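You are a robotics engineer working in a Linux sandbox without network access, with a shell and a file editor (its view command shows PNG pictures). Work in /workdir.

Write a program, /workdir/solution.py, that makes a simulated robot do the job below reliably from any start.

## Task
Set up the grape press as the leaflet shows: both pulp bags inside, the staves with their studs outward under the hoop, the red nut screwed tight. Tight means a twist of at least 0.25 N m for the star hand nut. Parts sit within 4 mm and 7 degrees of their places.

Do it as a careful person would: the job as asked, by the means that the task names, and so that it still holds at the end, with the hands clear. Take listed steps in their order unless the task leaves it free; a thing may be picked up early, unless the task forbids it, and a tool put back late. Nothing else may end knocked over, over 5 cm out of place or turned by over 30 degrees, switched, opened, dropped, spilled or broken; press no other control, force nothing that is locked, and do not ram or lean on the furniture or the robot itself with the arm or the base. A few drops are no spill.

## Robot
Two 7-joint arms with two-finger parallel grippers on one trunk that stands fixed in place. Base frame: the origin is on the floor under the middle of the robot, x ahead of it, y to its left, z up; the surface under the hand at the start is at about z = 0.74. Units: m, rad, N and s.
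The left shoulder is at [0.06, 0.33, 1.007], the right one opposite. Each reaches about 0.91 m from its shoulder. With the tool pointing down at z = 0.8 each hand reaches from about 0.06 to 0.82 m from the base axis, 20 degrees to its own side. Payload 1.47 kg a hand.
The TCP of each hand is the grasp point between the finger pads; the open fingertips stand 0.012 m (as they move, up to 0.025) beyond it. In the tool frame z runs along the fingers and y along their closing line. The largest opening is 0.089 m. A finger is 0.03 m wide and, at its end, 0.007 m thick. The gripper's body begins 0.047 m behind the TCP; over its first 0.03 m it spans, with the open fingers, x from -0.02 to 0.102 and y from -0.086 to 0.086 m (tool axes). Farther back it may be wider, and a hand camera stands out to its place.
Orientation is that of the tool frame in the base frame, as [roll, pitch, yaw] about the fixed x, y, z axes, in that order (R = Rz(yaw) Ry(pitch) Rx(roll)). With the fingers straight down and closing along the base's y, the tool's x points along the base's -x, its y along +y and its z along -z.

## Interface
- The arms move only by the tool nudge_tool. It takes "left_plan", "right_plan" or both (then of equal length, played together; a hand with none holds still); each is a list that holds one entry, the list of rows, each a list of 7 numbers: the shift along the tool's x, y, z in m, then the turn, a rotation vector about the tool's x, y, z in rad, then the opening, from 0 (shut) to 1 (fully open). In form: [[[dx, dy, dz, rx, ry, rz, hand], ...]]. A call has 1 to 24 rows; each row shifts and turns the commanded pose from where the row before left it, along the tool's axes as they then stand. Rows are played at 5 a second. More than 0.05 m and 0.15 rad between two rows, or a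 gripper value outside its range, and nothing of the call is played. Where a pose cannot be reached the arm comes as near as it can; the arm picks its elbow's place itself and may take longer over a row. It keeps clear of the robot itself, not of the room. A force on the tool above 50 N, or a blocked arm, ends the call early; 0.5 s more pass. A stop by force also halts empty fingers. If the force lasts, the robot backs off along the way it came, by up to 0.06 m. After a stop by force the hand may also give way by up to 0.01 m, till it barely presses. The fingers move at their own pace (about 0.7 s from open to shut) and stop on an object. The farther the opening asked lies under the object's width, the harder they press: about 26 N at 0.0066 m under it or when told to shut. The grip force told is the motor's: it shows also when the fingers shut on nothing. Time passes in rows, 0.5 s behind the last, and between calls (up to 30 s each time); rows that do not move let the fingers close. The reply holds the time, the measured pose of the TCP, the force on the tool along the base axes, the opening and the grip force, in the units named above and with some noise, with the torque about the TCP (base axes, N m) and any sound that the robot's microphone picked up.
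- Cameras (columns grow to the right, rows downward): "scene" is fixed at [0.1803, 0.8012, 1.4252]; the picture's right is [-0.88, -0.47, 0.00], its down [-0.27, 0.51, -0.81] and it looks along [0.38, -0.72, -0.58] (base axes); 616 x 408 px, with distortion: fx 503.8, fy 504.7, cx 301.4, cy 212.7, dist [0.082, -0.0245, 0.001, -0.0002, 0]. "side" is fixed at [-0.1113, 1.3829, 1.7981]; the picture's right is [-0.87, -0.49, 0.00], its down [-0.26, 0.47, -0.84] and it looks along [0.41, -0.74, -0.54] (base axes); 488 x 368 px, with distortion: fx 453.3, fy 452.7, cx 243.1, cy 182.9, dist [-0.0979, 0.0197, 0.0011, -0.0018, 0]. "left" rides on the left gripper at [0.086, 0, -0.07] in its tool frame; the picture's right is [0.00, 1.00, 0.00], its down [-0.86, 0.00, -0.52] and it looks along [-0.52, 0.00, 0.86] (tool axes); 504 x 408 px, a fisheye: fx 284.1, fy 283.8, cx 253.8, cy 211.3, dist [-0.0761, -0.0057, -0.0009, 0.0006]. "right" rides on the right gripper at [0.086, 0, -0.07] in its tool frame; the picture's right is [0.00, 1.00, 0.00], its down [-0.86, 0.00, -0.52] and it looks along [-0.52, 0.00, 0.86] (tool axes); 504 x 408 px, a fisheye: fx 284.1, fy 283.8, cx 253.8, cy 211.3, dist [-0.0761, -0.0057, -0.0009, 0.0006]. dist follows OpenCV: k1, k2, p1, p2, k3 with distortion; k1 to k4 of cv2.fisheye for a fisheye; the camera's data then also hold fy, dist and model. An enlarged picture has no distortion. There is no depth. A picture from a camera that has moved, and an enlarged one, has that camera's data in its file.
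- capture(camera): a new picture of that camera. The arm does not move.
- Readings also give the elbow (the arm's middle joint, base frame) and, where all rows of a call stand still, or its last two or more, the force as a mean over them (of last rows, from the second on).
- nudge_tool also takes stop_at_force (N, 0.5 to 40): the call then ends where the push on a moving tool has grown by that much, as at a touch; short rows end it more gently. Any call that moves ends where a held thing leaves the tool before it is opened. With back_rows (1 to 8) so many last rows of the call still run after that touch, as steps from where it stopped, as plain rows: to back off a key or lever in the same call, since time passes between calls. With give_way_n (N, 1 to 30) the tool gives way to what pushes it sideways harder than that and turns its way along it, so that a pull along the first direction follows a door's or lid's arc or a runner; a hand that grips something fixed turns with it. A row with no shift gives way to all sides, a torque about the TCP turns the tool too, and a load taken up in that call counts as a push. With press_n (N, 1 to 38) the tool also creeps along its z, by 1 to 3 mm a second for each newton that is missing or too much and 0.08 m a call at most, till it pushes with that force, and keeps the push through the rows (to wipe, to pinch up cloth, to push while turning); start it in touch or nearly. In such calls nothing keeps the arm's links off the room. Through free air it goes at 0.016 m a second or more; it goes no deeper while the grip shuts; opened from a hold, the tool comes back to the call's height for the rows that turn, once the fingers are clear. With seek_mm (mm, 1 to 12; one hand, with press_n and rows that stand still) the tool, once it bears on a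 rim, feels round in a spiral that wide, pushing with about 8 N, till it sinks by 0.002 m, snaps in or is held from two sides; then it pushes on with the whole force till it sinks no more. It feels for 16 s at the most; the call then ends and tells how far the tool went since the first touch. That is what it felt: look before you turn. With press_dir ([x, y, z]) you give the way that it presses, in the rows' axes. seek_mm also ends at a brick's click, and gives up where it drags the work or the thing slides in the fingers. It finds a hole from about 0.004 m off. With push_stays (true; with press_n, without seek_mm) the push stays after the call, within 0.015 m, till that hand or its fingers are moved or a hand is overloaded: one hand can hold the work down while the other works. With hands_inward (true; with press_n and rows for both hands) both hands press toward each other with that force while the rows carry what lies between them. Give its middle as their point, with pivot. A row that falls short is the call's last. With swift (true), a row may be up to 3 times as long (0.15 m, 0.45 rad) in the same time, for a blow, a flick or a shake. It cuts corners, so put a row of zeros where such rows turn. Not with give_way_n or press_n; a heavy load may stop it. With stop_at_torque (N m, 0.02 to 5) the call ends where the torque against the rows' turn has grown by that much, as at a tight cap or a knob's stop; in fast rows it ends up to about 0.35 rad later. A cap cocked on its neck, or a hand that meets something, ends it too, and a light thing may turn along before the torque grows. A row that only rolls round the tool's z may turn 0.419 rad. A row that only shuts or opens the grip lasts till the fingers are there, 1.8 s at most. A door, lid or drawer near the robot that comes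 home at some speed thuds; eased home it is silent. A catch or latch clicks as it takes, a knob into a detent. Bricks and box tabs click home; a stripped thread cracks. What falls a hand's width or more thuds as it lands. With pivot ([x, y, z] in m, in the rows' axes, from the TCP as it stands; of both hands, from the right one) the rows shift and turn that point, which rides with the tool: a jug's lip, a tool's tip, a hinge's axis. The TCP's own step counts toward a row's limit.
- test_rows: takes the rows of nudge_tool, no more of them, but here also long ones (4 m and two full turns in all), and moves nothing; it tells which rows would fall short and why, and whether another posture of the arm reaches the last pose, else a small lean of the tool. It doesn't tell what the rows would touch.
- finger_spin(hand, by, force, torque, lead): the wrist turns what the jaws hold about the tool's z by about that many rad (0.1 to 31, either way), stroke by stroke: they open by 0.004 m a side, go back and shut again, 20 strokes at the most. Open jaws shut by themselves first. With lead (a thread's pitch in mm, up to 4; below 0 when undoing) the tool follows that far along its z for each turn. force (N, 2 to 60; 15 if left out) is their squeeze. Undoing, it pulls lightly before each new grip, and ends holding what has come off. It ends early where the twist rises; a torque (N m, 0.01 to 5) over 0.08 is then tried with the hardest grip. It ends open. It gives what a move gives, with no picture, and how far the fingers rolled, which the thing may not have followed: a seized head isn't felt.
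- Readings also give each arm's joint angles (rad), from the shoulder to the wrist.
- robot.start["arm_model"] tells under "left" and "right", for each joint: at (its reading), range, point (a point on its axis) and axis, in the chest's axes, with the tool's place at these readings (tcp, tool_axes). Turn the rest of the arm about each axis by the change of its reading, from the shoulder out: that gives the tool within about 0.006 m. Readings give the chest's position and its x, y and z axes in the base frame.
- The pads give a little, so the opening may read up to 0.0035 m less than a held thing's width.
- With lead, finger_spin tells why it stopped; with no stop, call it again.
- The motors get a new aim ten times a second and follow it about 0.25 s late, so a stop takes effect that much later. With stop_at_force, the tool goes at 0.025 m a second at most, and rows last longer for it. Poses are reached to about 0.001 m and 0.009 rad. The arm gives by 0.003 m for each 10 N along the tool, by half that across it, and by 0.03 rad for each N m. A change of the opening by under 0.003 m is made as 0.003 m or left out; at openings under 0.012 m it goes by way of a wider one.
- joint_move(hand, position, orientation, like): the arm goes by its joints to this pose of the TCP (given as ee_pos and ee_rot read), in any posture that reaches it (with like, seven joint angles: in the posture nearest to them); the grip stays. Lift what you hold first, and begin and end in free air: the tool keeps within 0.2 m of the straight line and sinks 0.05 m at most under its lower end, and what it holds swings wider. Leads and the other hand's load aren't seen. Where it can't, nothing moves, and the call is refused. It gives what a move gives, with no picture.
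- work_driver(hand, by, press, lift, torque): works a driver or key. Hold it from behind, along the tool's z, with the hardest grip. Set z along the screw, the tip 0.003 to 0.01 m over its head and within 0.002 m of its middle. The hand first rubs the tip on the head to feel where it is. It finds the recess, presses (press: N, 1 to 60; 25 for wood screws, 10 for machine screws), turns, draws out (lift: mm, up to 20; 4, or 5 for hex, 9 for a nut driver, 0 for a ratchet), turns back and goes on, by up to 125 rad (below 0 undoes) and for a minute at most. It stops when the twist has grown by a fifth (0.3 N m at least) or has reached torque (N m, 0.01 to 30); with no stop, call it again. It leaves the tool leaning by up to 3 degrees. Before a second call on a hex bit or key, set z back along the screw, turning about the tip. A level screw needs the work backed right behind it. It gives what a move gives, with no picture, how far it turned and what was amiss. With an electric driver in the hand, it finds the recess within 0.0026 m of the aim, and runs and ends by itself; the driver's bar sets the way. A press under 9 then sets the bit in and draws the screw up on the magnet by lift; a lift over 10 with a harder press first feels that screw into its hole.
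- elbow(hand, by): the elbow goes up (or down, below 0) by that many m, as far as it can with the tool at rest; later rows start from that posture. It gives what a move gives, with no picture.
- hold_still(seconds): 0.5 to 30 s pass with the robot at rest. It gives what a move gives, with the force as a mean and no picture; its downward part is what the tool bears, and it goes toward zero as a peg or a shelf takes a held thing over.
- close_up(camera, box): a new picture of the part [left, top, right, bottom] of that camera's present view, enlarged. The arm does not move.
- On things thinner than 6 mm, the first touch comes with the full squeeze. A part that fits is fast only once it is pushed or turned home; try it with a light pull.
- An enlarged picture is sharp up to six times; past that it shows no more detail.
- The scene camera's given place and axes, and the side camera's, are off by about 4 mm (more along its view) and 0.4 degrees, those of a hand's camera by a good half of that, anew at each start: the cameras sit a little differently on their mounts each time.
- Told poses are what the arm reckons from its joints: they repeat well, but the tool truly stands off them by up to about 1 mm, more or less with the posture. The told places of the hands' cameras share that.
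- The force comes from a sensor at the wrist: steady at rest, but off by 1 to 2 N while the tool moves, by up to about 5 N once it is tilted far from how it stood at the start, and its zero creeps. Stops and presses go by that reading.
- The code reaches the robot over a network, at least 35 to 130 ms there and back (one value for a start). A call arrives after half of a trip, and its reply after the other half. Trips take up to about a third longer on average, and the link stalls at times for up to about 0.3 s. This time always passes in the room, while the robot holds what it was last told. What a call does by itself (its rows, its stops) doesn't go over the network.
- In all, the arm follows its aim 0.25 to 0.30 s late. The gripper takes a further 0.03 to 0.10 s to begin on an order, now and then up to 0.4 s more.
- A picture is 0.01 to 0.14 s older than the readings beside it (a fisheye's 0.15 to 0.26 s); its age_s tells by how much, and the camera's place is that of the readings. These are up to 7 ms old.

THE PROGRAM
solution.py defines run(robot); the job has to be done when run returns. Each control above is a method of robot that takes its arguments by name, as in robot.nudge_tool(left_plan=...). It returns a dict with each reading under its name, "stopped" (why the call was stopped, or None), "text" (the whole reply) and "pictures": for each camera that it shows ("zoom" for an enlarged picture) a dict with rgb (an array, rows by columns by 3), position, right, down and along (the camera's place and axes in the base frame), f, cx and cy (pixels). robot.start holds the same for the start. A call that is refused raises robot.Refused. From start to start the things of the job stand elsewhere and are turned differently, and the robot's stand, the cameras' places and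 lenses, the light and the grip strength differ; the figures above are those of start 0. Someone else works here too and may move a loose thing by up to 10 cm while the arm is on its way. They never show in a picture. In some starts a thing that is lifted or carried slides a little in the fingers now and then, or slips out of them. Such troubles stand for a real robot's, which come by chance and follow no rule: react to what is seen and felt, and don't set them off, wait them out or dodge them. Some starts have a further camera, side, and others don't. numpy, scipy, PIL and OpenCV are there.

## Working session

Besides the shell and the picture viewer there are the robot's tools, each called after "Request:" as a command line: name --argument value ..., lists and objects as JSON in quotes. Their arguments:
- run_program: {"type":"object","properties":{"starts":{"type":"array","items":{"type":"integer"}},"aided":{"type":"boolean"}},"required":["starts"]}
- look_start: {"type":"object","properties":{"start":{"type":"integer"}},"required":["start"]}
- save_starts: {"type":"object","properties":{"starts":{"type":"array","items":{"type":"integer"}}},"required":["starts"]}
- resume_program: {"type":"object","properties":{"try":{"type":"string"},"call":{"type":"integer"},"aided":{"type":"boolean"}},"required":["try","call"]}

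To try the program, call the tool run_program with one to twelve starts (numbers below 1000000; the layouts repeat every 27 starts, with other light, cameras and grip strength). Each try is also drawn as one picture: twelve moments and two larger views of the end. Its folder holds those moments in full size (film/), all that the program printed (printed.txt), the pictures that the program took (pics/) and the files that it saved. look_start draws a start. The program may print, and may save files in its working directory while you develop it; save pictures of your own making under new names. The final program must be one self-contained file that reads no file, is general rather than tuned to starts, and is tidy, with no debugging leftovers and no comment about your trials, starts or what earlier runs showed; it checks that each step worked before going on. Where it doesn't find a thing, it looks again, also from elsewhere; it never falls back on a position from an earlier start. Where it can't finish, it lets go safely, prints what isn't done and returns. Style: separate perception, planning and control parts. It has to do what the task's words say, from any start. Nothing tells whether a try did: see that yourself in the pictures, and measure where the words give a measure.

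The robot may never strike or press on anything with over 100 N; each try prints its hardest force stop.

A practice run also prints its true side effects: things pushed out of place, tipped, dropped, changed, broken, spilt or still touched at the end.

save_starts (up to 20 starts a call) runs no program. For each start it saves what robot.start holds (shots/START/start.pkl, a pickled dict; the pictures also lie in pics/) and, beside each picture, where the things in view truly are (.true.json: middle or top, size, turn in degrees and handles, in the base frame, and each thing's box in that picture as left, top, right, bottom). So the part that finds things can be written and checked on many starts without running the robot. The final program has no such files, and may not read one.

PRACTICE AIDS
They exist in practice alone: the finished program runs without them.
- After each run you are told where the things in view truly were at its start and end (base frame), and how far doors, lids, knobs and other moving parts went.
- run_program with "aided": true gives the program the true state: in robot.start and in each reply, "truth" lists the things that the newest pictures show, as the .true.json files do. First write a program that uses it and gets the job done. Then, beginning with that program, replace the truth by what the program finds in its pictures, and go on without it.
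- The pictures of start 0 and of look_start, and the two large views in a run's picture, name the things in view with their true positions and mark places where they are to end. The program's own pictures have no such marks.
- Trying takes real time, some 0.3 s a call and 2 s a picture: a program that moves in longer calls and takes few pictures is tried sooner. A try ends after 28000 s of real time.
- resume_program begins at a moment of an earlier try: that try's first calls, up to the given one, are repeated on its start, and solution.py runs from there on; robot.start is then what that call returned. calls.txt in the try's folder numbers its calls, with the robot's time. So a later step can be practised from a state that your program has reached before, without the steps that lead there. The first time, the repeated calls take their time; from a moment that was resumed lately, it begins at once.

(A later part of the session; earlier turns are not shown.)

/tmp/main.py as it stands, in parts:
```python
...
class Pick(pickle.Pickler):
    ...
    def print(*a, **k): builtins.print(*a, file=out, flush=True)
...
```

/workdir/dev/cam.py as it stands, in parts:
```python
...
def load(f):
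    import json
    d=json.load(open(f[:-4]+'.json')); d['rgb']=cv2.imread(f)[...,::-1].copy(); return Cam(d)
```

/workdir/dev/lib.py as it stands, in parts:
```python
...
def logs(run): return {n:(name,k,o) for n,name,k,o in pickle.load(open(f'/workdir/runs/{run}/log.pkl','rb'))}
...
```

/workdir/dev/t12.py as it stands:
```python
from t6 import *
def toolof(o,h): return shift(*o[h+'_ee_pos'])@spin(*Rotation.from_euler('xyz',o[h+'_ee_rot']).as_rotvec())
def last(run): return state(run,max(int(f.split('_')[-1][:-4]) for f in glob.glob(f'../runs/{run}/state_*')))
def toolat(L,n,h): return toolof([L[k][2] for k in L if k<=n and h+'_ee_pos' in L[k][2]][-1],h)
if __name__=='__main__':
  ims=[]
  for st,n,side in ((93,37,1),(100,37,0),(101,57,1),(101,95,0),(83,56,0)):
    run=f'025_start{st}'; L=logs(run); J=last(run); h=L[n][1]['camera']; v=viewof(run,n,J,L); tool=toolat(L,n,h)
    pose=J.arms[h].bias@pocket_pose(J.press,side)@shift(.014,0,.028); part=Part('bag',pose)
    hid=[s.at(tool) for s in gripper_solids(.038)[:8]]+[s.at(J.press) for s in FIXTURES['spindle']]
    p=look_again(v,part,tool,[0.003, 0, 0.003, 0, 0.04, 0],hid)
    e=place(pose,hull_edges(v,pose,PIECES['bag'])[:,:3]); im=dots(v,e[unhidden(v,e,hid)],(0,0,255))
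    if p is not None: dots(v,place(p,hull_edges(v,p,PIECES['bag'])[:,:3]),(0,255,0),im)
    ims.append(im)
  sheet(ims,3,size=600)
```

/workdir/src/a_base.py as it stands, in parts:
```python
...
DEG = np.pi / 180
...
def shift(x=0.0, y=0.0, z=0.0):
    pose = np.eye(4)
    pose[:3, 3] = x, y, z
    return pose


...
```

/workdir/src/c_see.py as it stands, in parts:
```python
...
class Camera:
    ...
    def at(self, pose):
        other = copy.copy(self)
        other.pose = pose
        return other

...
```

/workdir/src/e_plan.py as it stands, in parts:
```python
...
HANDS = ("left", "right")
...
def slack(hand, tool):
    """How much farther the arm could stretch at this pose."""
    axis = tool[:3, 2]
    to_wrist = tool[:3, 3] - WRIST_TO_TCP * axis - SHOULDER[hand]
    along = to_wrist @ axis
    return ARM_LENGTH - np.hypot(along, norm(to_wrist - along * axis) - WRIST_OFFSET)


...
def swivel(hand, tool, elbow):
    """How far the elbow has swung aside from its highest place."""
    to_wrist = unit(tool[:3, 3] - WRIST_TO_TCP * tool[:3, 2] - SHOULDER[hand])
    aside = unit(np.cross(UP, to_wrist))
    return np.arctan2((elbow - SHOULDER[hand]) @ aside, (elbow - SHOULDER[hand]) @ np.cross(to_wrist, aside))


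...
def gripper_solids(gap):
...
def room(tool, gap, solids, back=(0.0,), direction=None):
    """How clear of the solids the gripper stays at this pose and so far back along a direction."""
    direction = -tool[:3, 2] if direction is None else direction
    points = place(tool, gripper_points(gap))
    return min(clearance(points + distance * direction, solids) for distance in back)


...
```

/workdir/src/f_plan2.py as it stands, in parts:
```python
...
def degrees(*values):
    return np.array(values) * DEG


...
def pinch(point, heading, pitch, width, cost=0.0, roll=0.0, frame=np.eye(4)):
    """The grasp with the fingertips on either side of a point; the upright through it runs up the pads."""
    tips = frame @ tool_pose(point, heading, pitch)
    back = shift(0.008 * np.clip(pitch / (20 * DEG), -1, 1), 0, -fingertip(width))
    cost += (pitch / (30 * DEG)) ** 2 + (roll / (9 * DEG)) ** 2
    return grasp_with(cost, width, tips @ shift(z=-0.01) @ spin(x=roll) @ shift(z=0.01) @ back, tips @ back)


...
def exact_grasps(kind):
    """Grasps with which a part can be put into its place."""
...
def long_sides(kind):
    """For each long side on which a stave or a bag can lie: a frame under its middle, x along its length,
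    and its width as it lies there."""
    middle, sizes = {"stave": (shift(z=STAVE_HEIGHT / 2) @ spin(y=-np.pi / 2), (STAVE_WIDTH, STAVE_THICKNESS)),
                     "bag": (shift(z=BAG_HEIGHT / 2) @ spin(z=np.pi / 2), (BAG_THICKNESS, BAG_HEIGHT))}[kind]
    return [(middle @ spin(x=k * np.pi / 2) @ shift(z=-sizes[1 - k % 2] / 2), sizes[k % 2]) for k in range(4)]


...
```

Request:
run_program --starts '[84,87,97]' --aided true

```text
start 84: the program ran to its end; ended at 153 s after 66 calls; force stops 0; side effects: none; picture: runs/028_start84/film.png
truly, at the start (base frame, m): grape press pan middle [0.595, -0.02, 0.831], turned -90.0 degrees; grape pulp bag middle [0.749, 0.306, 0.779], turned -167.0 degrees; grape pulp bag middle [0.708, 0.179, 0.779], turned 14.0 degrees; press stave middle [0.526, 0.3, 0.799], turned -90.0 degrees; press stave middle [0.526, 0.245, 0.799], turned -90.0 degrees; press stave middle [0.526, 0.19, 0.799], turned -90.0 degrees; press stave middle [0.526, 0.135, 0.799], turned -90.0 degrees; press stave middle [0.581, 0.3, 0.799], turned -90.0 degrees; press stave middle [0.581, 0.245, 0.799], turned -90.0 degrees; press stave middle [0.581, 0.19, 0.799], turned -90.0 degrees; press stave middle [0.581, 0.135, 0.799], turned -90.0 degrees; press stave middle [0.636, 0.3, 0.799], turned -90.0 degrees; press stave middle [0.636, 0.245, 0.799], turned -90.0 degrees; press stave middle [0.636, 0.19, 0.799], turned -90.0 degrees; press stave middle [0.636, 0.135, 0.799], turned -90.0 degrees; press hoop middle [0.57, -0.26, 0.778], turned -90.0 degrees
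truly, at the end (base frame, m): grape press pan middle [0.595, -0.02, 0.831], turned -90.0 degrees; grape pulp bag middle [0.749, 0.306, 0.779], turned -166.0 degrees; grape pulp bag middle [0.708, 0.179, 0.779], turned 14.0 degrees; press stave middle [0.526, 0.3, 0.799], turned -90.0 degrees; press stave middle [0.526, 0.244, 0.799], turned -90.0 degrees; press stave middle [0.419, 0.164, 0.787], turned -150.0 degrees; press stave middle [0.526, 0.135, 0.799], turned -90.0 degrees; press stave middle [0.581, 0.3, 0.799], turned -90.0 degrees; press stave middle [0.581, 0.245, 0.799], turned -90.0 degrees; press stave middle [0.581, 0.19, 0.799], turned -90.0 degrees; press stave middle [0.581, 0.135, 0.799], turned -90.0 degrees; press stave middle [0.636, 0.3, 0.799], turned -90.0 degrees; press stave middle [0.636, 0.245, 0.799], turned -90.0 degrees; press stave middle [0.636, 0.19, 0.799], turned -90.0 degrees; press stave middle [0.636, 0.135, 0.799], turned -90.0 degrees; press hoop middle [0.57, -0.26, 0.778], turned -90.0 degrees
== checkpoint trouble call 65 t 153.1
TROUBLE Trouble('the left arm does not get to [0.33  0.202 0.924]')

start 87: the program ran to its end; ended at 194 s after 72 calls; force stops 0; side effects: none; picture: runs/028_start87/film.png
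truly, at the start (base frame, m): grape press pan middle [0.645, -0.07, 0.831], turned -90.0 degrees; grape pulp bag middle [0.811, 0.282, 0.779], turned -83.0 degrees; grape pulp bag middle [0.786, 0.129, 0.779], turned 2.0 degrees; press stave middle [0.576, 0.25, 0.799], turned -90.0 degrees; press stave middle [0.576, 0.195, 0.799], turned -90.0 degrees; press stave middle [0.576, 0.14, 0.799], turned -90.0 degrees; press stave middle [0.576, 0.085, 0.799], turned -90.0 degrees; press stave middle [0.631, 0.25, 0.799], turned -90.0 degrees; press stave middle [0.631, 0.195, 0.799], turned -90.0 degrees; press stave middle [0.631, 0.14, 0.799], turned -90.0 degrees; press stave middle [0.631, 0.085, 0.799], turned -90.0 degrees; press stave middle [0.686, 0.25, 0.799], turned -90.0 degrees; press stave middle [0.686, 0.195, 0.799], turned -90.0 degrees; press stave middle [0.686, 0.14, 0.799], turned -90.0 degrees; press stave middle [0.686, 0.085, 0.799], turned -90.0 degrees; press hoop middle [0.62, -0.31, 0.778], turned -90.0 degrees
truly, at the end (base frame, m): grape press pan middle [0.645, -0.07, 0.831], turned -90.0 degrees; grape pulp bag middle [0.811, 0.282, 0.779], turned -83.0 degrees; grape pulp bag middle [0.786, 0.129, 0.779], turned 2.0 degrees; press stave middle [0.576, 0.25, 0.799], turned -90.0 degrees; press stave middle [0.577, 0.203, 0.801], turned -90.0 degrees; press stave middle [0.447, 0.214, 0.747], turned -156.0 degrees; press stave middle [0.576, 0.085, 0.799], turned -90.0 degrees; press stave middle [0.631, 0.25, 0.799], turned -90.0 degrees; press stave middle [0.631, 0.195, 0.799], turned -90.0 degrees; press stave middle [0.631, 0.14, 0.799], turned -90.0 degrees; press stave middle [0.631, 0.085, 0.799], turned -90.0 degrees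; press stave middle [0.686, 0.25, 0.799], turned -90.0 degrees; press stave middle [0.686, 0.195, 0.799], turned -90.0 degrees; press stave middle [0.686, 0.14, 0.799], turned -90.0 degrees; press stave middle [0.686, 0.085, 0.799], turned -90.0 degrees; press hoop middle [0.62, -0.31, 0.778], turned -90.0 degrees
== checkpoint trouble call 71 t 193.4
TROUBLE Trouble('the left arm does not get to [0.352 0.242 0.897]')

start 97: the program ran to its end; ended at 573 s after 198 calls; force stops 0; side effects: none; picture: runs/028_start97/film.png
truly, at the start (base frame, m): grape press pan middle [0.645, 0.13, 0.831], turned -90.0 degrees; grape pulp bag middle [0.819, 0.51, 0.779], turned -111.0 degrees; grape pulp bag middle [0.765, 0.296, 0.779], turned 169.0 degrees; press stave middle [0.576, 0.45, 0.799], turned -90.0 degrees; press stave middle [0.576, 0.395, 0.799], turned -90.0 degrees; press stave middle [0.576, 0.34, 0.799], turned -90.0 degrees; press stave middle [0.576, 0.285, 0.799], turned -90.0 degrees; press stave middle [0.631, 0.45, 0.799], turned -90.0 degrees; press stave middle [0.631, 0.395, 0.799], turned -90.0 degrees; press stave middle [0.631, 0.34, 0.799], turned -90.0 degrees; press stave middle [0.631, 0.285, 0.799], turned -90.0 degrees; press stave middle [0.686, 0.45, 0.799], turned -90.0 degrees; press stave middle [0.686, 0.395, 0.799], turned -90.0 degrees; press stave middle [0.686, 0.34, 0.799], turned -90.0 degrees; press stave middle [0.686, 0.285, 0.799], turned -90.0 degrees; press hoop middle [0.62, -0.11, 0.778], turned -90.0 degrees
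truly, at the end (base frame, m): grape press pan middle [0.645, 0.13, 0.831], turned -90.0 degrees; grape pulp bag middle [0.819, 0.51, 0.779], turned -111.0 degrees; grape pulp bag middle [0.765, 0.296, 0.779], turned 169.0 degrees; press stave middle [0.576, 0.45, 0.799], turned -90.0 degrees; press stave middle [0.576, 0.402, 0.801], turned -90.0 degrees; press stave middle [0.687, 0.186, 0.825], turned 150.0 degrees; press stave middle [0.576, 0.285, 0.799], turned -89.0 degrees; press stave middle [0.631, 0.45, 0.799], turned -90.0 degrees; press stave middle [0.624, 0.395, 0.799], turned -90.0 degrees; press stave middle [0.631, 0.34, 0.799], turned -90.0 degrees; press stave middle [0.719, 0.131, 0.825], turned 90.0 degrees; press stave middle [0.686, 0.45, 0.799], turned -90.0 degrees; press stave middle [0.71, 0.163, 0.825], turned 120.0 degrees; press stave middle [0.686, 0.34, 0.799], turned -90.0 degrees; press stave middle [0.693, 0.285, 0.8], turned -90.0 degrees; press hoop middle [0.62, -0.11, 0.778], turned -90.0 degrees
== checkpoint stave 3 call 198 t 572.8
DONE
```

```bash
cd /workdir; for s in 84 87 97; do echo "--- $s"; grep -v "spotted\|calibrated\|File\|^    [a-z]\|\^\^" runs/028_start$s/dbg.txt | cut -c1-260; done
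```

```text
--- 84
== checkpoint survey call 24 t 40.4
[40s #24] take stave left cost 0.3 w 0.01 0.027 roll 0 lean [0, 0] to [0.604 0.041 0.792] 0
   settle [-0.3 -0.3] 0.73
   stud [np.float64(0.37), np.float64(-0.25), np.float64(-0.33), np.float64(-0.35)]
   grip stave 0.0099 25.5 [-0.1  0.4 -0.2]
== checkpoint dropped call 31 t 52.7
[53s #31] stave for 60
   elbow 0 35 11 2.8000000000000043 [-0.3 -0.1 -0.2]
   settle [-0.5  0.4] 0.85
   settle [-0.5 -9. ] 0.75
   settle [-0.1  0.4] 0.84
   settle [-0.2  0.1] 0.85
   settle [-0.3  0.2] 0.81
   boxes 160 [(np.float64(0.84), [532.0, 208.0, 803.0], np.True_), (np.float64(0.55), [528.0, 137.0, 806.0], np.False_), (np.float64(0.53), [533.0, 203.0, 787.0], np.False_), (np.float64(0.51), [480.0, 271.0, 741.0], np.False_)]
   stud [np.float64(0.32), np.float64(-0.45), np.float64(-0.37), np.float64(-0.39)]
[67s #38] found stave [0.5322 0.2077 0.8029] tilt 31 stud [-1.   -0.01  0.1 ]
   TRUTH err [-1.8 -0.3  0.3] tilt 30 yaw -86.0
   settle [ 0.4 -0.2] 0.76
   settle [0.  0.2] 0.81
   settle [-0.2  0.7] 0.84
   boxes 93 [(np.float64(0.82), [532.0, 208.0, 804.0], np.True_), (np.float64(0.47), [533.0, 204.0, 788.0], np.True_), (np.float64(0.44), [533.0, 198.0, 803.0], np.True_), (np.float64(0.41), [482.0, 175.0, 759.0], np.True_)]
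   stud [np.float64(0.46), np.float64(-0.19), np.float64(-0.26), np.float64(-0.18)]
[93s #44] found stave [0.5321 0.2078 0.8038] tilt 31 stud [-0.99 -0.03  0.11]
   TRUTH err [-1.9 -0.3  1.2] tilt 30 yaw -86.0
[109s #45] take stave right cost 6.0 w 0.01 0.027 roll 0 lean [16, 45] to [0.419 0.16  0.74 ] 0
   elbow 0 -36 -15 1.2999999999999972 [ 0.3  0.2 -0.2]
   grip stave 0.0099 26.1 [ 0.6  0.3 -0.1]
[131s #54] put down [-0.0006 -0.0002  0.0009] [-0.2 -0.1  0.4]
   elbow 0 30 10 1.4000000000000057 [ 0.4  0.1 -0.3]
   RESYNC [ 12.2  -0.  -10.2] [ 0.001 -0.003  0.   ] [ 1.309 -2.016 -1.049  3.164 -1.599  1.491  0.785]
   elbow 1 86 69 1.0999999999999943 [ 0.2  0.2 -0.4]
   RESYNC [11.2 -0.2 -9.7] [ 0.003 -0.005 -0.   ] [ 1.309 -2.019 -1.051  3.164 -1.599  1.496  0.784]
   elbow 2 87 69 1.1000000000000227 [ 0.3  0.  -0.1]
   RESYNC [11.5 -0.3 -9.5] [-0.004 -0.01  -0.005] [ 1.311 -2.016 -1.052  3.159 -1.593  1.494  0.784]
Traceback (most recent call last):
<run_path>.Trouble: the left arm does not get to [0.33  0.202 0.924]

== checkpoint trouble call 65 t 153.1
TROUBLE Trouble('the left arm does not get to [0.33  0.202 0.924]')
real 293 {'nudge_tool': 208, 'joint_move': 13, 'hold_still': 2, 'capture': 4, 'close_up': 13, 'elbow': 11}
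--- 87
== checkpoint survey call 24 t 43.4
[43s #24] take stave left cost 0.3 w 0.01 0.027 roll 0 lean [0, 0] to [ 0.654 -0.01   0.792] 0
   elbow 0 -38 -38 2.3000000000000043 [-0.3 -0.4 -0.4]
   settle [-0.8 -1. ] 0.87
   stud [np.float64(0.3), np.float64(-0.25), np.float64(-0.33), np.float64(-0.28)]
   grip stave 0.0099 27.3 [-0.6  0.1  0. ]
== checkpoint dropped call 32 t 58.2
[58s #32] stave for 60
   settle [-0.6  0.2] 0.76
   settle [ -1.1 -18.8] 0.74
   settle [-0.5 -0.3] 0.83
   settle [-0.5  0.3] 0.87
   settle [-0.6 -0. ] 0.84
   boxes 171 [(np.float64(0.83), [581.0, 161.0, 799.0], np.True_), (np.float64(0.5), [582.0, 159.0, 787.0], np.True_), (np.float64(0.48), [586.0, 160.0, 784.0], np.False_), (np.float64(0.46), [585.0, 160.0, 783.0], np.False_)]
   stud [np.float64(0.32), np.float64(-0.2), np.float64(-0.37), np.float64(-0.39)]
[72s #38] found stave [0.5807 0.1605 0.7994] tilt 36 stud [-1.    0.03  0.03]
   TRUTH err [-1.3 -0.4 -0.5] tilt 35 yaw -89.0
   settle [-0.2  0. ] 0.75
   settle [-0.6 -0.3] 0.82
   settle [-0.7  0.1] 0.85
   boxes 121 [(np.float64(0.81), [581.0, 160.0, 799.0], np.True_), (np.float64(0.8), [581.0, 161.0, 799.0], np.True_), (np.float64(0.51), [530.0, 224.0, 741.0], np.False_), (np.float64(0.49), [582.0, 158.0, 787.0], np.True_)]
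   stud [np.float64(0.46), np.float64(-0.15), np.float64(-0.37), np.float64(-0.18)]
[101s #44] found stave [0.5808 0.1605 0.7991] tilt 36 stud [-1.    0.03  0.02]
   TRUTH err [-1.2 -0.4 -0.8] tilt 35 yaw -89.0
[120s #45] take stave right cost 6.2 w 0.01 0.027 roll 0 lean [9, 45] to [0.469 0.169 0.74 ] 0
   elbow 0 -38 -6 1.7000000000000028 [0.5 0.6 0.3]
   grip stave 0.0099 27.7 [ 0.9  0.2 -0.1]
[144s #54] put down [0.0006 0.0003 0.004 ] [0.3 0.2 0.1]
   elbow 0 33 1 1.700000000000017 [ 0.3  0.  -0.5]
   boxes 112 [(np.float64(0.89), [446.0, 214.0, 750.0], np.True_), (np.float64(0.37), [572.0, 169.0, 782.0], np.True_), (np.float64(0.34), [573.0, 175.0, 773.0], np.False_), (np.float64(0.33), [574.0, 216.0, 799.0], np.False_)]
   stud [np.float64(-0.27), np.float64(-0.43), np.float64(-0.0), np.float64(-0.33)]
[168s #64] found stave [0.4465 0.214  0.7498] tilt 84 stud [-0.16  0.05 -0.99]
   TRUTH err [-1.2  0.2 -1.2] tilt 82 yaw -156.0
   RESYNC [ 27.1  -0.  -28.1] [-0.002  0.004  0.006] [ 1.051 -1.841 -1.058  3.163 -1.574  1.281  0.778]
   elbow 1 74 74 1.3000000000000114 [0.1 0.5 0. ]
   RESYNC [ 24.8  -0.2 -24.8] [ 0.001 -0.005 -0.005] [ 1.035 -1.789 -1.059  3.161 -1.574  1.237  0.799]
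   elbow 2 70 60 1.0999999999999943 [0.2 0.  0.1]
   RESYNC [ 25.1  -0.  -24.6] [-0.006 -0.005  0.003] [ 1.028 -1.785 -1.065  3.159 -1.571  1.227  0.785]
Traceback (most recent call last):
<run_path>.Trouble: the left arm does not get to [0.352 0.242 0.897]

== checkpoint trouble call 71 t 193.4
TROUBLE Trouble('the left arm does not get to [0.352 0.242 0.897]')
real 382 {'nudge_tool': 271, 'joint_move': 13, 'hold_still': 1, 'capture': 6, 'close_up': 18, 'elbow': 12}
--- 97
== checkpoint survey call 23 t 40.9
[41s #23] take stave left cost 0.2 w 0.01 0.027 roll 0 lean [0, 0] to [0.656 0.191 0.792] 0
   elbow 0 -31 -17 1.8000000000000043 [ 0.6 -0.5 -0.3]
   settle [ 2.1 -0.2] 0.76
   stud [np.float64(0.17), np.float64(-0.25), np.float64(-0.33), np.float64(-0.35)]
   grip stave 0.01 27.2 [0.3 0.  0.1]
== checkpoint dropped call 31 t 54.3
[54s #31] stave for 60
   settle [1.6 0.3] 0.72
   settle [  0.9 -17.4] 0.68
   settle [1.6 0.6] 0.69
   settle [1.2 1. ] 0.71
   settle [1.3 1.3] 0.73
   boxes 212 [(np.float64(0.8), [579.0, 361.0, 799.0], np.True_), (np.float64(0.53), [589.0, 370.0, 781.0], np.True_), (np.float64(0.53), [590.0, 370.0, 781.0], np.True_), (np.float64(0.52), [588.0, 368.0, 772.0], np.False_)]
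   stud [np.float64(-0.29), np.float64(-0.34), np.float64(-0.45), np.float64(0.27)]
[67s #37] found stave [0.5793 0.3613 0.7991] tilt 35 stud [-1.   -0.01 -0.06]
   TRUTH err [ 1.3  0.3 -1.1] tilt 35 yaw -92.0
   elbow 0 33 5 20.200000000000003 [ 0.   0.4 -0.3]
   elbow 0 -37 -13 3.0999999999999943 [ 0.2  0.4 -0.2]
   settle [0.9 0.4] 0.68
   settle [2.3 0.8] 0.8
   settle [2.1 1.2] 0.79
   boxes 149 [(np.float64(0.85), [578.0, 362.0, 800.0], np.True_), (np.float64(0.42), [582.0, 366.0, 791.0], np.False_), (np.float64(0.41), [587.0, 361.0, 776.0], np.False_), (np.float64(0.39), [580.0, 426.0, 799.0], np.False_)]
   stud [np.float64(0.41), np.float64(-0.31), np.float64(-0.35), np.float64(-0.18)]
[100s #45] found stave [0.5781 0.3619 0.7999] tilt 35 stud [-1.    0.01 -0.06]
   TRUTH err [ 0.1  0.9 -0.4] tilt 35 yaw -92.0
[100s #45] take stave left cost 6.7 w 0.01 0.027 roll 0 lean [11, 45] to [0.472 0.372 0.74 ] 0
   elbow 0 -38 -10 18.299999999999997 [ 0.   0.6 -0. ]
   grip stave 0.01 26.0 [0.1 0.1 0.2]
   elbow 0 -31 -1 1.7999999999999972 [ 0.8  0.6 -0.1]
[136s #53] put down [ 0.0002 -0.0003  0.0011] [-0.4  0.   0.5]
   boxes 123 [(np.float64(0.85), [472.0, 372.0, 788.0], np.True_), (np.float64(0.57), [537.0, 433.0, 744.0], np.False_), (np.float64(0.56), [537.0, 386.0, 744.0], np.False_), (np.float64(0.47), [527.0, 458.0, 745.0], np.True_)]
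   stud [np.float64(0.37), np.float64(-0.31), np.float64(-0.32), np.float64(-0.4)]
[153s #61] found stave [0.4723 0.3723 0.7877] tilt 0 stud [-1.  0.  0.]
   TRUTH err [0.3 0.4 0.8] tilt 0 yaw -90.0
[153s #61] take stave left cost 0.1 w 0.01 0.027 roll 0 lean [0, 0] to [0.686 0.183 0.792] 0
   elbow 0 53 15 14.399999999999977 [-0.2  0.2 -0.1]
   settle [ 1.4 -0.7] 0.87
   stud [np.float64(0.37), np.float64(-0.25), np.float64(-0.33), np.float64(-0.35)]
   grip stave 0.01 27.2 [-0.5  0.1  0.5]
[187s #70] seen stave [ 0.4  0.5 -0.1] [-1.  2.  0.] 1.0 pan [-1.1  0.5] 0.79
[193s #74] probe [-0.2 -0.6 -6. ] [-0.3  0.4  0.1]
[195s #75] home [ -0.2  -0.4 -14. ] [-0.3  0.4  0.7]
== checkpoint stave 1 call 77 t 197.5
[198s #77] take stave left cost 0.1 w 0.01 0.027 roll 0 lean [0, 0] to [0.656 0.191 0.792] 0
   settle [ 2.7 -1. ] 0.78
   stud [np.float64(0.17), np.float64(-0.25), np.float64(-0.33), np.float64(-0.35)]
   grip stave 0.01 27.3 [-0.6  0.5  0.4]
== checkpoint dropped call 85 t 212.9
[213s #85] stave for 30
   settle [1.8 0. ] 0.78
   settle [17.2 -0.2] 0.65
   settle [1.  0.1] 0.83
   settle [1.6 0.2] 0.73
   settle [1.2 0.5] 0.79
   boxes 231 [(np.float64(0.8), [662.0, 402.0, 800.0], np.True_), (np.float64(0.72), [663.0, 401.0, 802.0], np.True_), (np.float64(0.42), [644.0, 311.0, 763.0], np.False_), (np.float64(0.3), [630.0, 415.0, 840.0], np.True_)]
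   stud [np.float64(-0.07), np.float64(-0.41), np.float64(-0.03), np.float64(-0.37)]
[227s #91] found stave [0.6617 0.4018 0.7995] tilt 44 stud [-0.74 -0.11 -0.66]
   TRUTH err [ 0.7  1.4 -1.1] tilt 45 yaw -93.0
   settle [1.9 0.4] 0.7
   settle [-0.5  0.1] 0.64
   settle [1.5 0.4] 0.74
   settle [1.1 0.6] 0.74
   boxes 135 [(np.float64(0.75), [661.0, 402.0, 800.0], np.True_), (np.float64(0.75), [661.0, 402.0, 800.0], np.True_), (np.float64(0.73), [661.0, 402.0, 799.0], np.True_), (np.float64(0.7), [665.0, 400.0, 797.0], np.True_)]
   stud [np.float64(-0.09), np.float64(-0.43), np.float64(0.01), np.float64(-0.34)]
[258s #97] found stave [0.6614 0.4016 0.7998] tilt 44 stud [-0.75 -0.13 -0.64]
   TRUTH err [ 0.4  1.1 -0.8] tilt 45 yaw -93.0
[258s #97] take stave left cost 5.6 w 0.025 0.044 roll 0 lean [15, 45] to [0.472 0.312 0.74 ] 0
   grip stave 0.0252 27.0 [-0.4  0.2  0.5]
[293s #104] put down [ 0.0002 -0.0002  0.0006] [-0.9  0.1  0.8]
   elbow 0 32 32 2.5 [-0.6 -0.1  0.2]
   boxes 99 [(np.float64(0.86), [471.0, 311.0, 788.0], np.True_), (np.float64(0.67), [472.0, 308.0, 789.0], np.True_), (np.float64(0.57), [568.0, 390.0, 799.0], np.False_), (np.float64(0.57), [568.0, 390.0, 799.0], np.False_)]
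   stud [np.float64(-0.25), np.float64(0.42), np.float64(-0.35), np.float64(-0.39)]
[311s #113] found stave [0.471  0.3106 0.7882] tilt 1 stud [-0.51  0.86  0.01]
   TRUTH err [0.9 0.  0.3] tilt 0 yaw -149.0
[311s #113] take stave left cost 0.1 w 0.01 0.027 roll 0 lean [1, 0] to [0.708 0.16  0.792] 0
   elbow 0 57 8 12.5 [-0.1  0.2  0.6]
   settle [ 0.9 -1.2] 0.88
   stud [np.float64(0.37), np.float64(-0.25), np.float64(-0.33), np.float64(-0.35)]
   grip stave 0.01 26.8 [-0.8  0.3  0.6]
[340s #122] seen stave [-1.1  0.4 -0.1] [-1. 11. -0.] 1.0 pan [-0.8  0.5] 0.79
[346s #125] probe [-0.2 -0.4 -4. ] [-0.1 -1.5  0.3]
[348s #126] home [ -0.1  -0.3 -13.2] [-0.3 -0.3  1.1]
== checkpoint stave 2 call 128 t 350.5
[350s #128] take stave left cost 0.2 w 0.01 0.027 roll 0 lean [0, 0] to [0.656 0.191 0.792] 0
   settle [ 1.9 -0.8] 0.81
   stud [np.float64(0.17), np.float64(-0.25), np.float64(-0.33), np.float64(-0.19)]
   grip stave 0.01 27.0 [-0.6  0.2  0.4]
== checkpoint dropped call 136 t 367.3
[367s #136] stave for 0
   settle [0.7 0.3] 0.78
   settle [0.1 1.2] 0.74
   settle [-13.7   2.6] 0.69
   settle [1.6 1.5] 0.71
   boxes 348 [(np.float64(0.77), [675.0, 260.0, 769.0], np.True_), (np.float64(0.77), [675.0, 260.0, 770.0], np.True_), (np.float64(0.72), [674.0, 260.0, 773.0], np.False_), (np.float64(0.6), [646.0, 344.0, 795.0], np.False_)]
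   stud [np.float64(-0.46), np.float64(-0.13), np.float64(0.32), np.float64(-0.07)]
[381s #142] found stave [0.6754 0.2599 0.769 ] tilt 100 stud [ 0.   -0.35  0.94]
   TRUTH err [0.4 0.5 0.7] tilt 100 yaw -122.0
   settle [-0.3 -2.3] 0.72
   boxes 152 [(np.float64(0.85), [675.0, 260.0, 770.0], np.True_), (np.float64(0.84), [675.0, 260.0, 769.0], np.True_), (np.float64(0.72), [675.0, 260.0, 772.0], np.True_), (np.float64(0.45), [672.0, 258.0, 759.0], np.True_)]
   stud [np.float64(-0.41), np.float64(-0.1), np.float64(0.23), np.float64(-0.01)]
[422s #148] found stave [0.6753 0.26   0.7696] tilt 100 stud [-0.03 -0.4   0.92]
   TRUTH err [0.2 0.4 1.2] tilt 100 yaw -122.0
[422s #148] take stave left cost 5.4 w 0.025 0.044 roll 0 lean [28, 30] to [0.495 0.271 0.745] 90
   elbow 0 -48 -9 19.600000000000023 [0.8 0.5 0.3]
   grip stave 0.0256 26.4 [-0.8  0.3  0.4]
[462s #156] put down [ 0.0015  0.0004 -0.0001] [-0.9  0.2  0.5]
   elbow 0 32 32 2.6000000000000227 [-0.1 -0.4 -0.2]
   boxes 99 [(np.float64(0.87), [472.0, 314.0, 745.0], np.True_), (np.float64(0.85), [473.0, 315.0, 747.0], np.True_), (np.float64(0.83), [472.0, 314.0, 751.0], np.False_), (np.float64(0.67), [474.0, 312.0, 751.0], np.False_)]
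   stud [np.float64(-0.52), np.float64(-0.41), np.float64(-0.57), np.float64(0.5)]
[482s #166] found stave [0.4724 0.3144 0.7451] tilt 93 stud [0.05 0.08 1.  ]
   TRUTH err [0.6 0.7 0.1] tilt 90 yaw 28.0
[482s #166] take stave left cost 9.8 w 0.025 0.044 roll 0 lean [48, 45] to [0.472 0.372 0.74 ] 0
   elbow 0 57 7 13.699999999999989 [-0.2 -0.  -0.1]
   grip stave 0.0252 26.4 [-0.4  0.5  0.8]
[517s #174] put down [-0.0004 -0.0002  0.0002] [-0.3  0.4  0.4]
   elbow 0 30 28 2.6000000000000227 [-0.9 -0.3 -0.5]
   boxes 114 [(np.float64(0.85), [474.0, 369.0, 788.0], np.True_), (np.float64(0.6), [526.0, 422.0, 747.0], np.True_), (np.float64(0.57), [476.0, 368.0, 788.0], np.True_), (np.float64(0.43), [574.0, 419.0, 765.0], np.True_)]
   stud [np.float64(0.44), np.float64(-0.31), np.float64(-0.37), np.float64(-0.41)]
[536s #183] found stave [0.4737 0.3685 0.7884] tilt 0 stud [0.08 1.   0.01]
   TRUTH err [1.1 0.5 0.4] tilt 0 yaw 175.0
[536s #183] take stave left cost 0.3 w 0.01 0.027 roll 0 lean [0, 0] to [0.716 0.13  0.792] 0
   settle [ 0.7 -0.6] 0.81
   stud [np.float64(0.37), np.float64(-0.25), np.float64(-0.33), np.float64(-0.35)]
   grip stave 0.01 26.5 [-0.8  0.1  0.3]
[562s #191] seen stave [-0.4  0.2 -0.1] [-1.  3. -0.] 1.0 pan [-0.5  1.2] 0.8
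[569s #195] probe [-0.4 -0.4 -5.5] [-1.   0.   0.3]
[571s #196] home [  0.1  -0.8 -12.7] [-0.9 -0.1  1.2]
== checkpoint stave 3 call 198 t 572.8
DONE
real 1297 {'nudge_tool': 863, 'joint_move': 11, 'hold_still': 2, 'capture': 4, 'close_up': 44, 'elbow': 159}
```

```bash
cd /workdir/dev; cat > t20.py <<'E'
from t12 import *
for run in ('028_start84','028_start87','028_start97','026_start104'):
    L=logs(run); r=[]
    for n,(name,k,o) in L.items():
        for h in HANDS:
            if h+'_ee_pos' in o and (h+'_plan' in k):
                t=toolof(o,h); r.append((round(slack(h,t),3),round(o[h+'_joint angles'][3],2),round(swivel(h,t,np.array(o[h+'_elbow']))/DEG)))
    r=sorted(set(r))[::-1]; print(run,[tuple(float(x) for x in a) for a in r[:40:3]])
for j in pickle.load(open('../shots/0/start.pkl','rb'))['arm_model']['left']['joints']: print(j)
print({k:v for k,v in pickle.load(open('../shots/0/start.pkl','rb'))['arm_model']['left'].items() if k!='joints'})
E
python3 t20.py
```

```text
028_start84 [(0.55, 3.16, 87.0), (0.475, 3.0, 0.0), (0.306, 2.24, 0.0), (0.296, 2.34, -51.0), (0.274, 2.16, 0.0), (0.258, 2.25, 17.0), (0.224, 2.1, -20.0), (0.213, 2.07, 35.0), (0.179, 1.93, 0.0), (0.081, 1.41, 7.0), (0.055, 1.22, -13.0), (0.021, 0.91, -1.0)]
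028_start87 [(0.55, 3.16, 74.0), (0.526, 3.05, 23.0), (0.355, 2.56, 12.0), (0.297, 2.38, 33.0), (0.296, 2.36, -41.0), (0.246, 2.17, 41.0), (0.236, 2.17, 3.0), (0.19, 1.98, -7.0), (0.162, 1.81, -33.0), (0.15, 1.76, -31.0), (0.057, 1.25, 22.0), (0.039, 1.09, -13.0), (0.02, 0.88, -38.0)]
028_start97 [(0.549, 3.16, 32.0), (0.444, 2.67, 7.0), (0.357, 2.62, 0.0), (0.346, 2.47, -13.0), (0.332, 2.49, 9.0), (0.331, 2.52, 0.0), (0.331, 2.48, 12.0), (0.299, 2.41, -1.0), (0.296, 2.39, 22.0), (0.289, 2.38, 1.0), (0.283, 2.35, 10.0), (0.266, 2.23, 2.0), (0.243, 2.19, -19.0), (0.237, 2.17, -8.0)]
026_start104 [(0.37, 2.34, 4.0), (0.334, 2.21, 6.0), (0.321, 2.46, -2.0), (0.319, 2.45, -3.0), (0.313, 2.41, 2.0), (0.309, 2.2, -12.0), (0.304, 2.39, 7.0), (0.297, 2.38, 34.0), (0.296, 2.36, -40.0), (0.295, 2.4, -1.0), (0.295, 2.39, -16.0), (0.271, 2.27, -1.0), (0.239, 2.18, -7.0), (0.2, 2.02, -2.0)]Traceback (most recent call last):
  File "/workdir/dev/t20.py", line 9, in <module>
    for j in pickle.load(open('../shots/0/start.pkl','rb'))['arm_model']['left']['joints']: print(j)
             ~~~~~~~~~~~~~~~~~~~~~~~~~~~~~~~~~~~~~~~~~~~~~~~~~~~~~~~~~~~~~~~~~~~^^^^^^^^^^
KeyError: 'joints'
```

```bash
cd /workdir/dev; cat > t21.py <<'E'
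from t8 import *
for k in (1,3):
  frame,width=long_sides('bag')[k]; print('up',frame[:3,2].round())
  for along in (0,-.012,-.02,-.028):
    r=[]
    for pitch in degrees(0,10,20,30,40):
      best=[]
      for heading,p in ((0,pitch),(np.pi,-pitch)):
        g=pinch((along,0,.012+.0075*abs(np.sin(p))),heading,p,width,0,0,frame)
        G=[s.at(g.holding) for s in gripper_solids(width)]; Go=[s.at(g.holding@shift(z=-b)) for s in gripper_solids(width+.012) for b in (0,.03)]
        c=[(min(room(t.taking,t.gap,G,(0,.02,.05,.09)),room(t.taking,t.width,Go)),i) for i,t in enumerate(exact_grasps('bag'))]
        best.append(f'{max(c)[0]*1000:.0f}({sum(x>.006 for x,_ in c)})')
      r.append(f'{pitch/DEG:.0f}: '+'/'.join(best))
    print(along,' | '.join(r))
E
time python3 t21.py
```

```text
up [ 1. -0.  0.]
0 0: 3(0)/3(0) | 10: 5(0)/5(0) | 20: 6(2)/6(2) | 30: 8(4)/8(4) | 40: 9(4)/9(4)
-0.012 0: 14(10)/14(10) | 10: 15(10)/15(10) | 20: 16(10)/16(10) | 30: 17(10)/17(10) | 40: 17(10)/17(10)
-0.02 0: 19(10)/19(10) | 10: 22(10)/22(10) | 20: 22(10)/22(10) | 30: 23(10)/23(10) | 40: 24(10)/24(10)
-0.028 0: 23(10)/23(10) | 10: 29(10)/29(10) | 20: 29(10)/29(10) | 30: 29(10)/29(10) | 40: 30(10)/30(10)
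up [-1.  0. -0.]
0 0: 3(0)/3(0) | 10: 5(0)/5(0) | 20: 6(2)/6(2) | 30: 8(4)/8(4) | 40: 9(4)/9(4)
-0.012 0: 14(10)/14(10) | 10: 15(10)/15(10) | 20: 16(10)/16(10) | 30: 17(10)/17(10) | 40: 17(10)/17(10)
-0.02 0: 19(10)/19(10) | 10: 22(10)/22(10) | 20: 22(10)/22(10) | 30: 23(10)/23(10) | 40: 24(10)/24(10)
-0.028 0: 23(10)/23(10) | 10: 29(10)/29(10) | 20: 29(10)/29(10) | 30: 29(10)/29(10) | 40: 30(10)/30(10)
real	0m20.709s
user	0m20.707s
sys	0m0.052s
```

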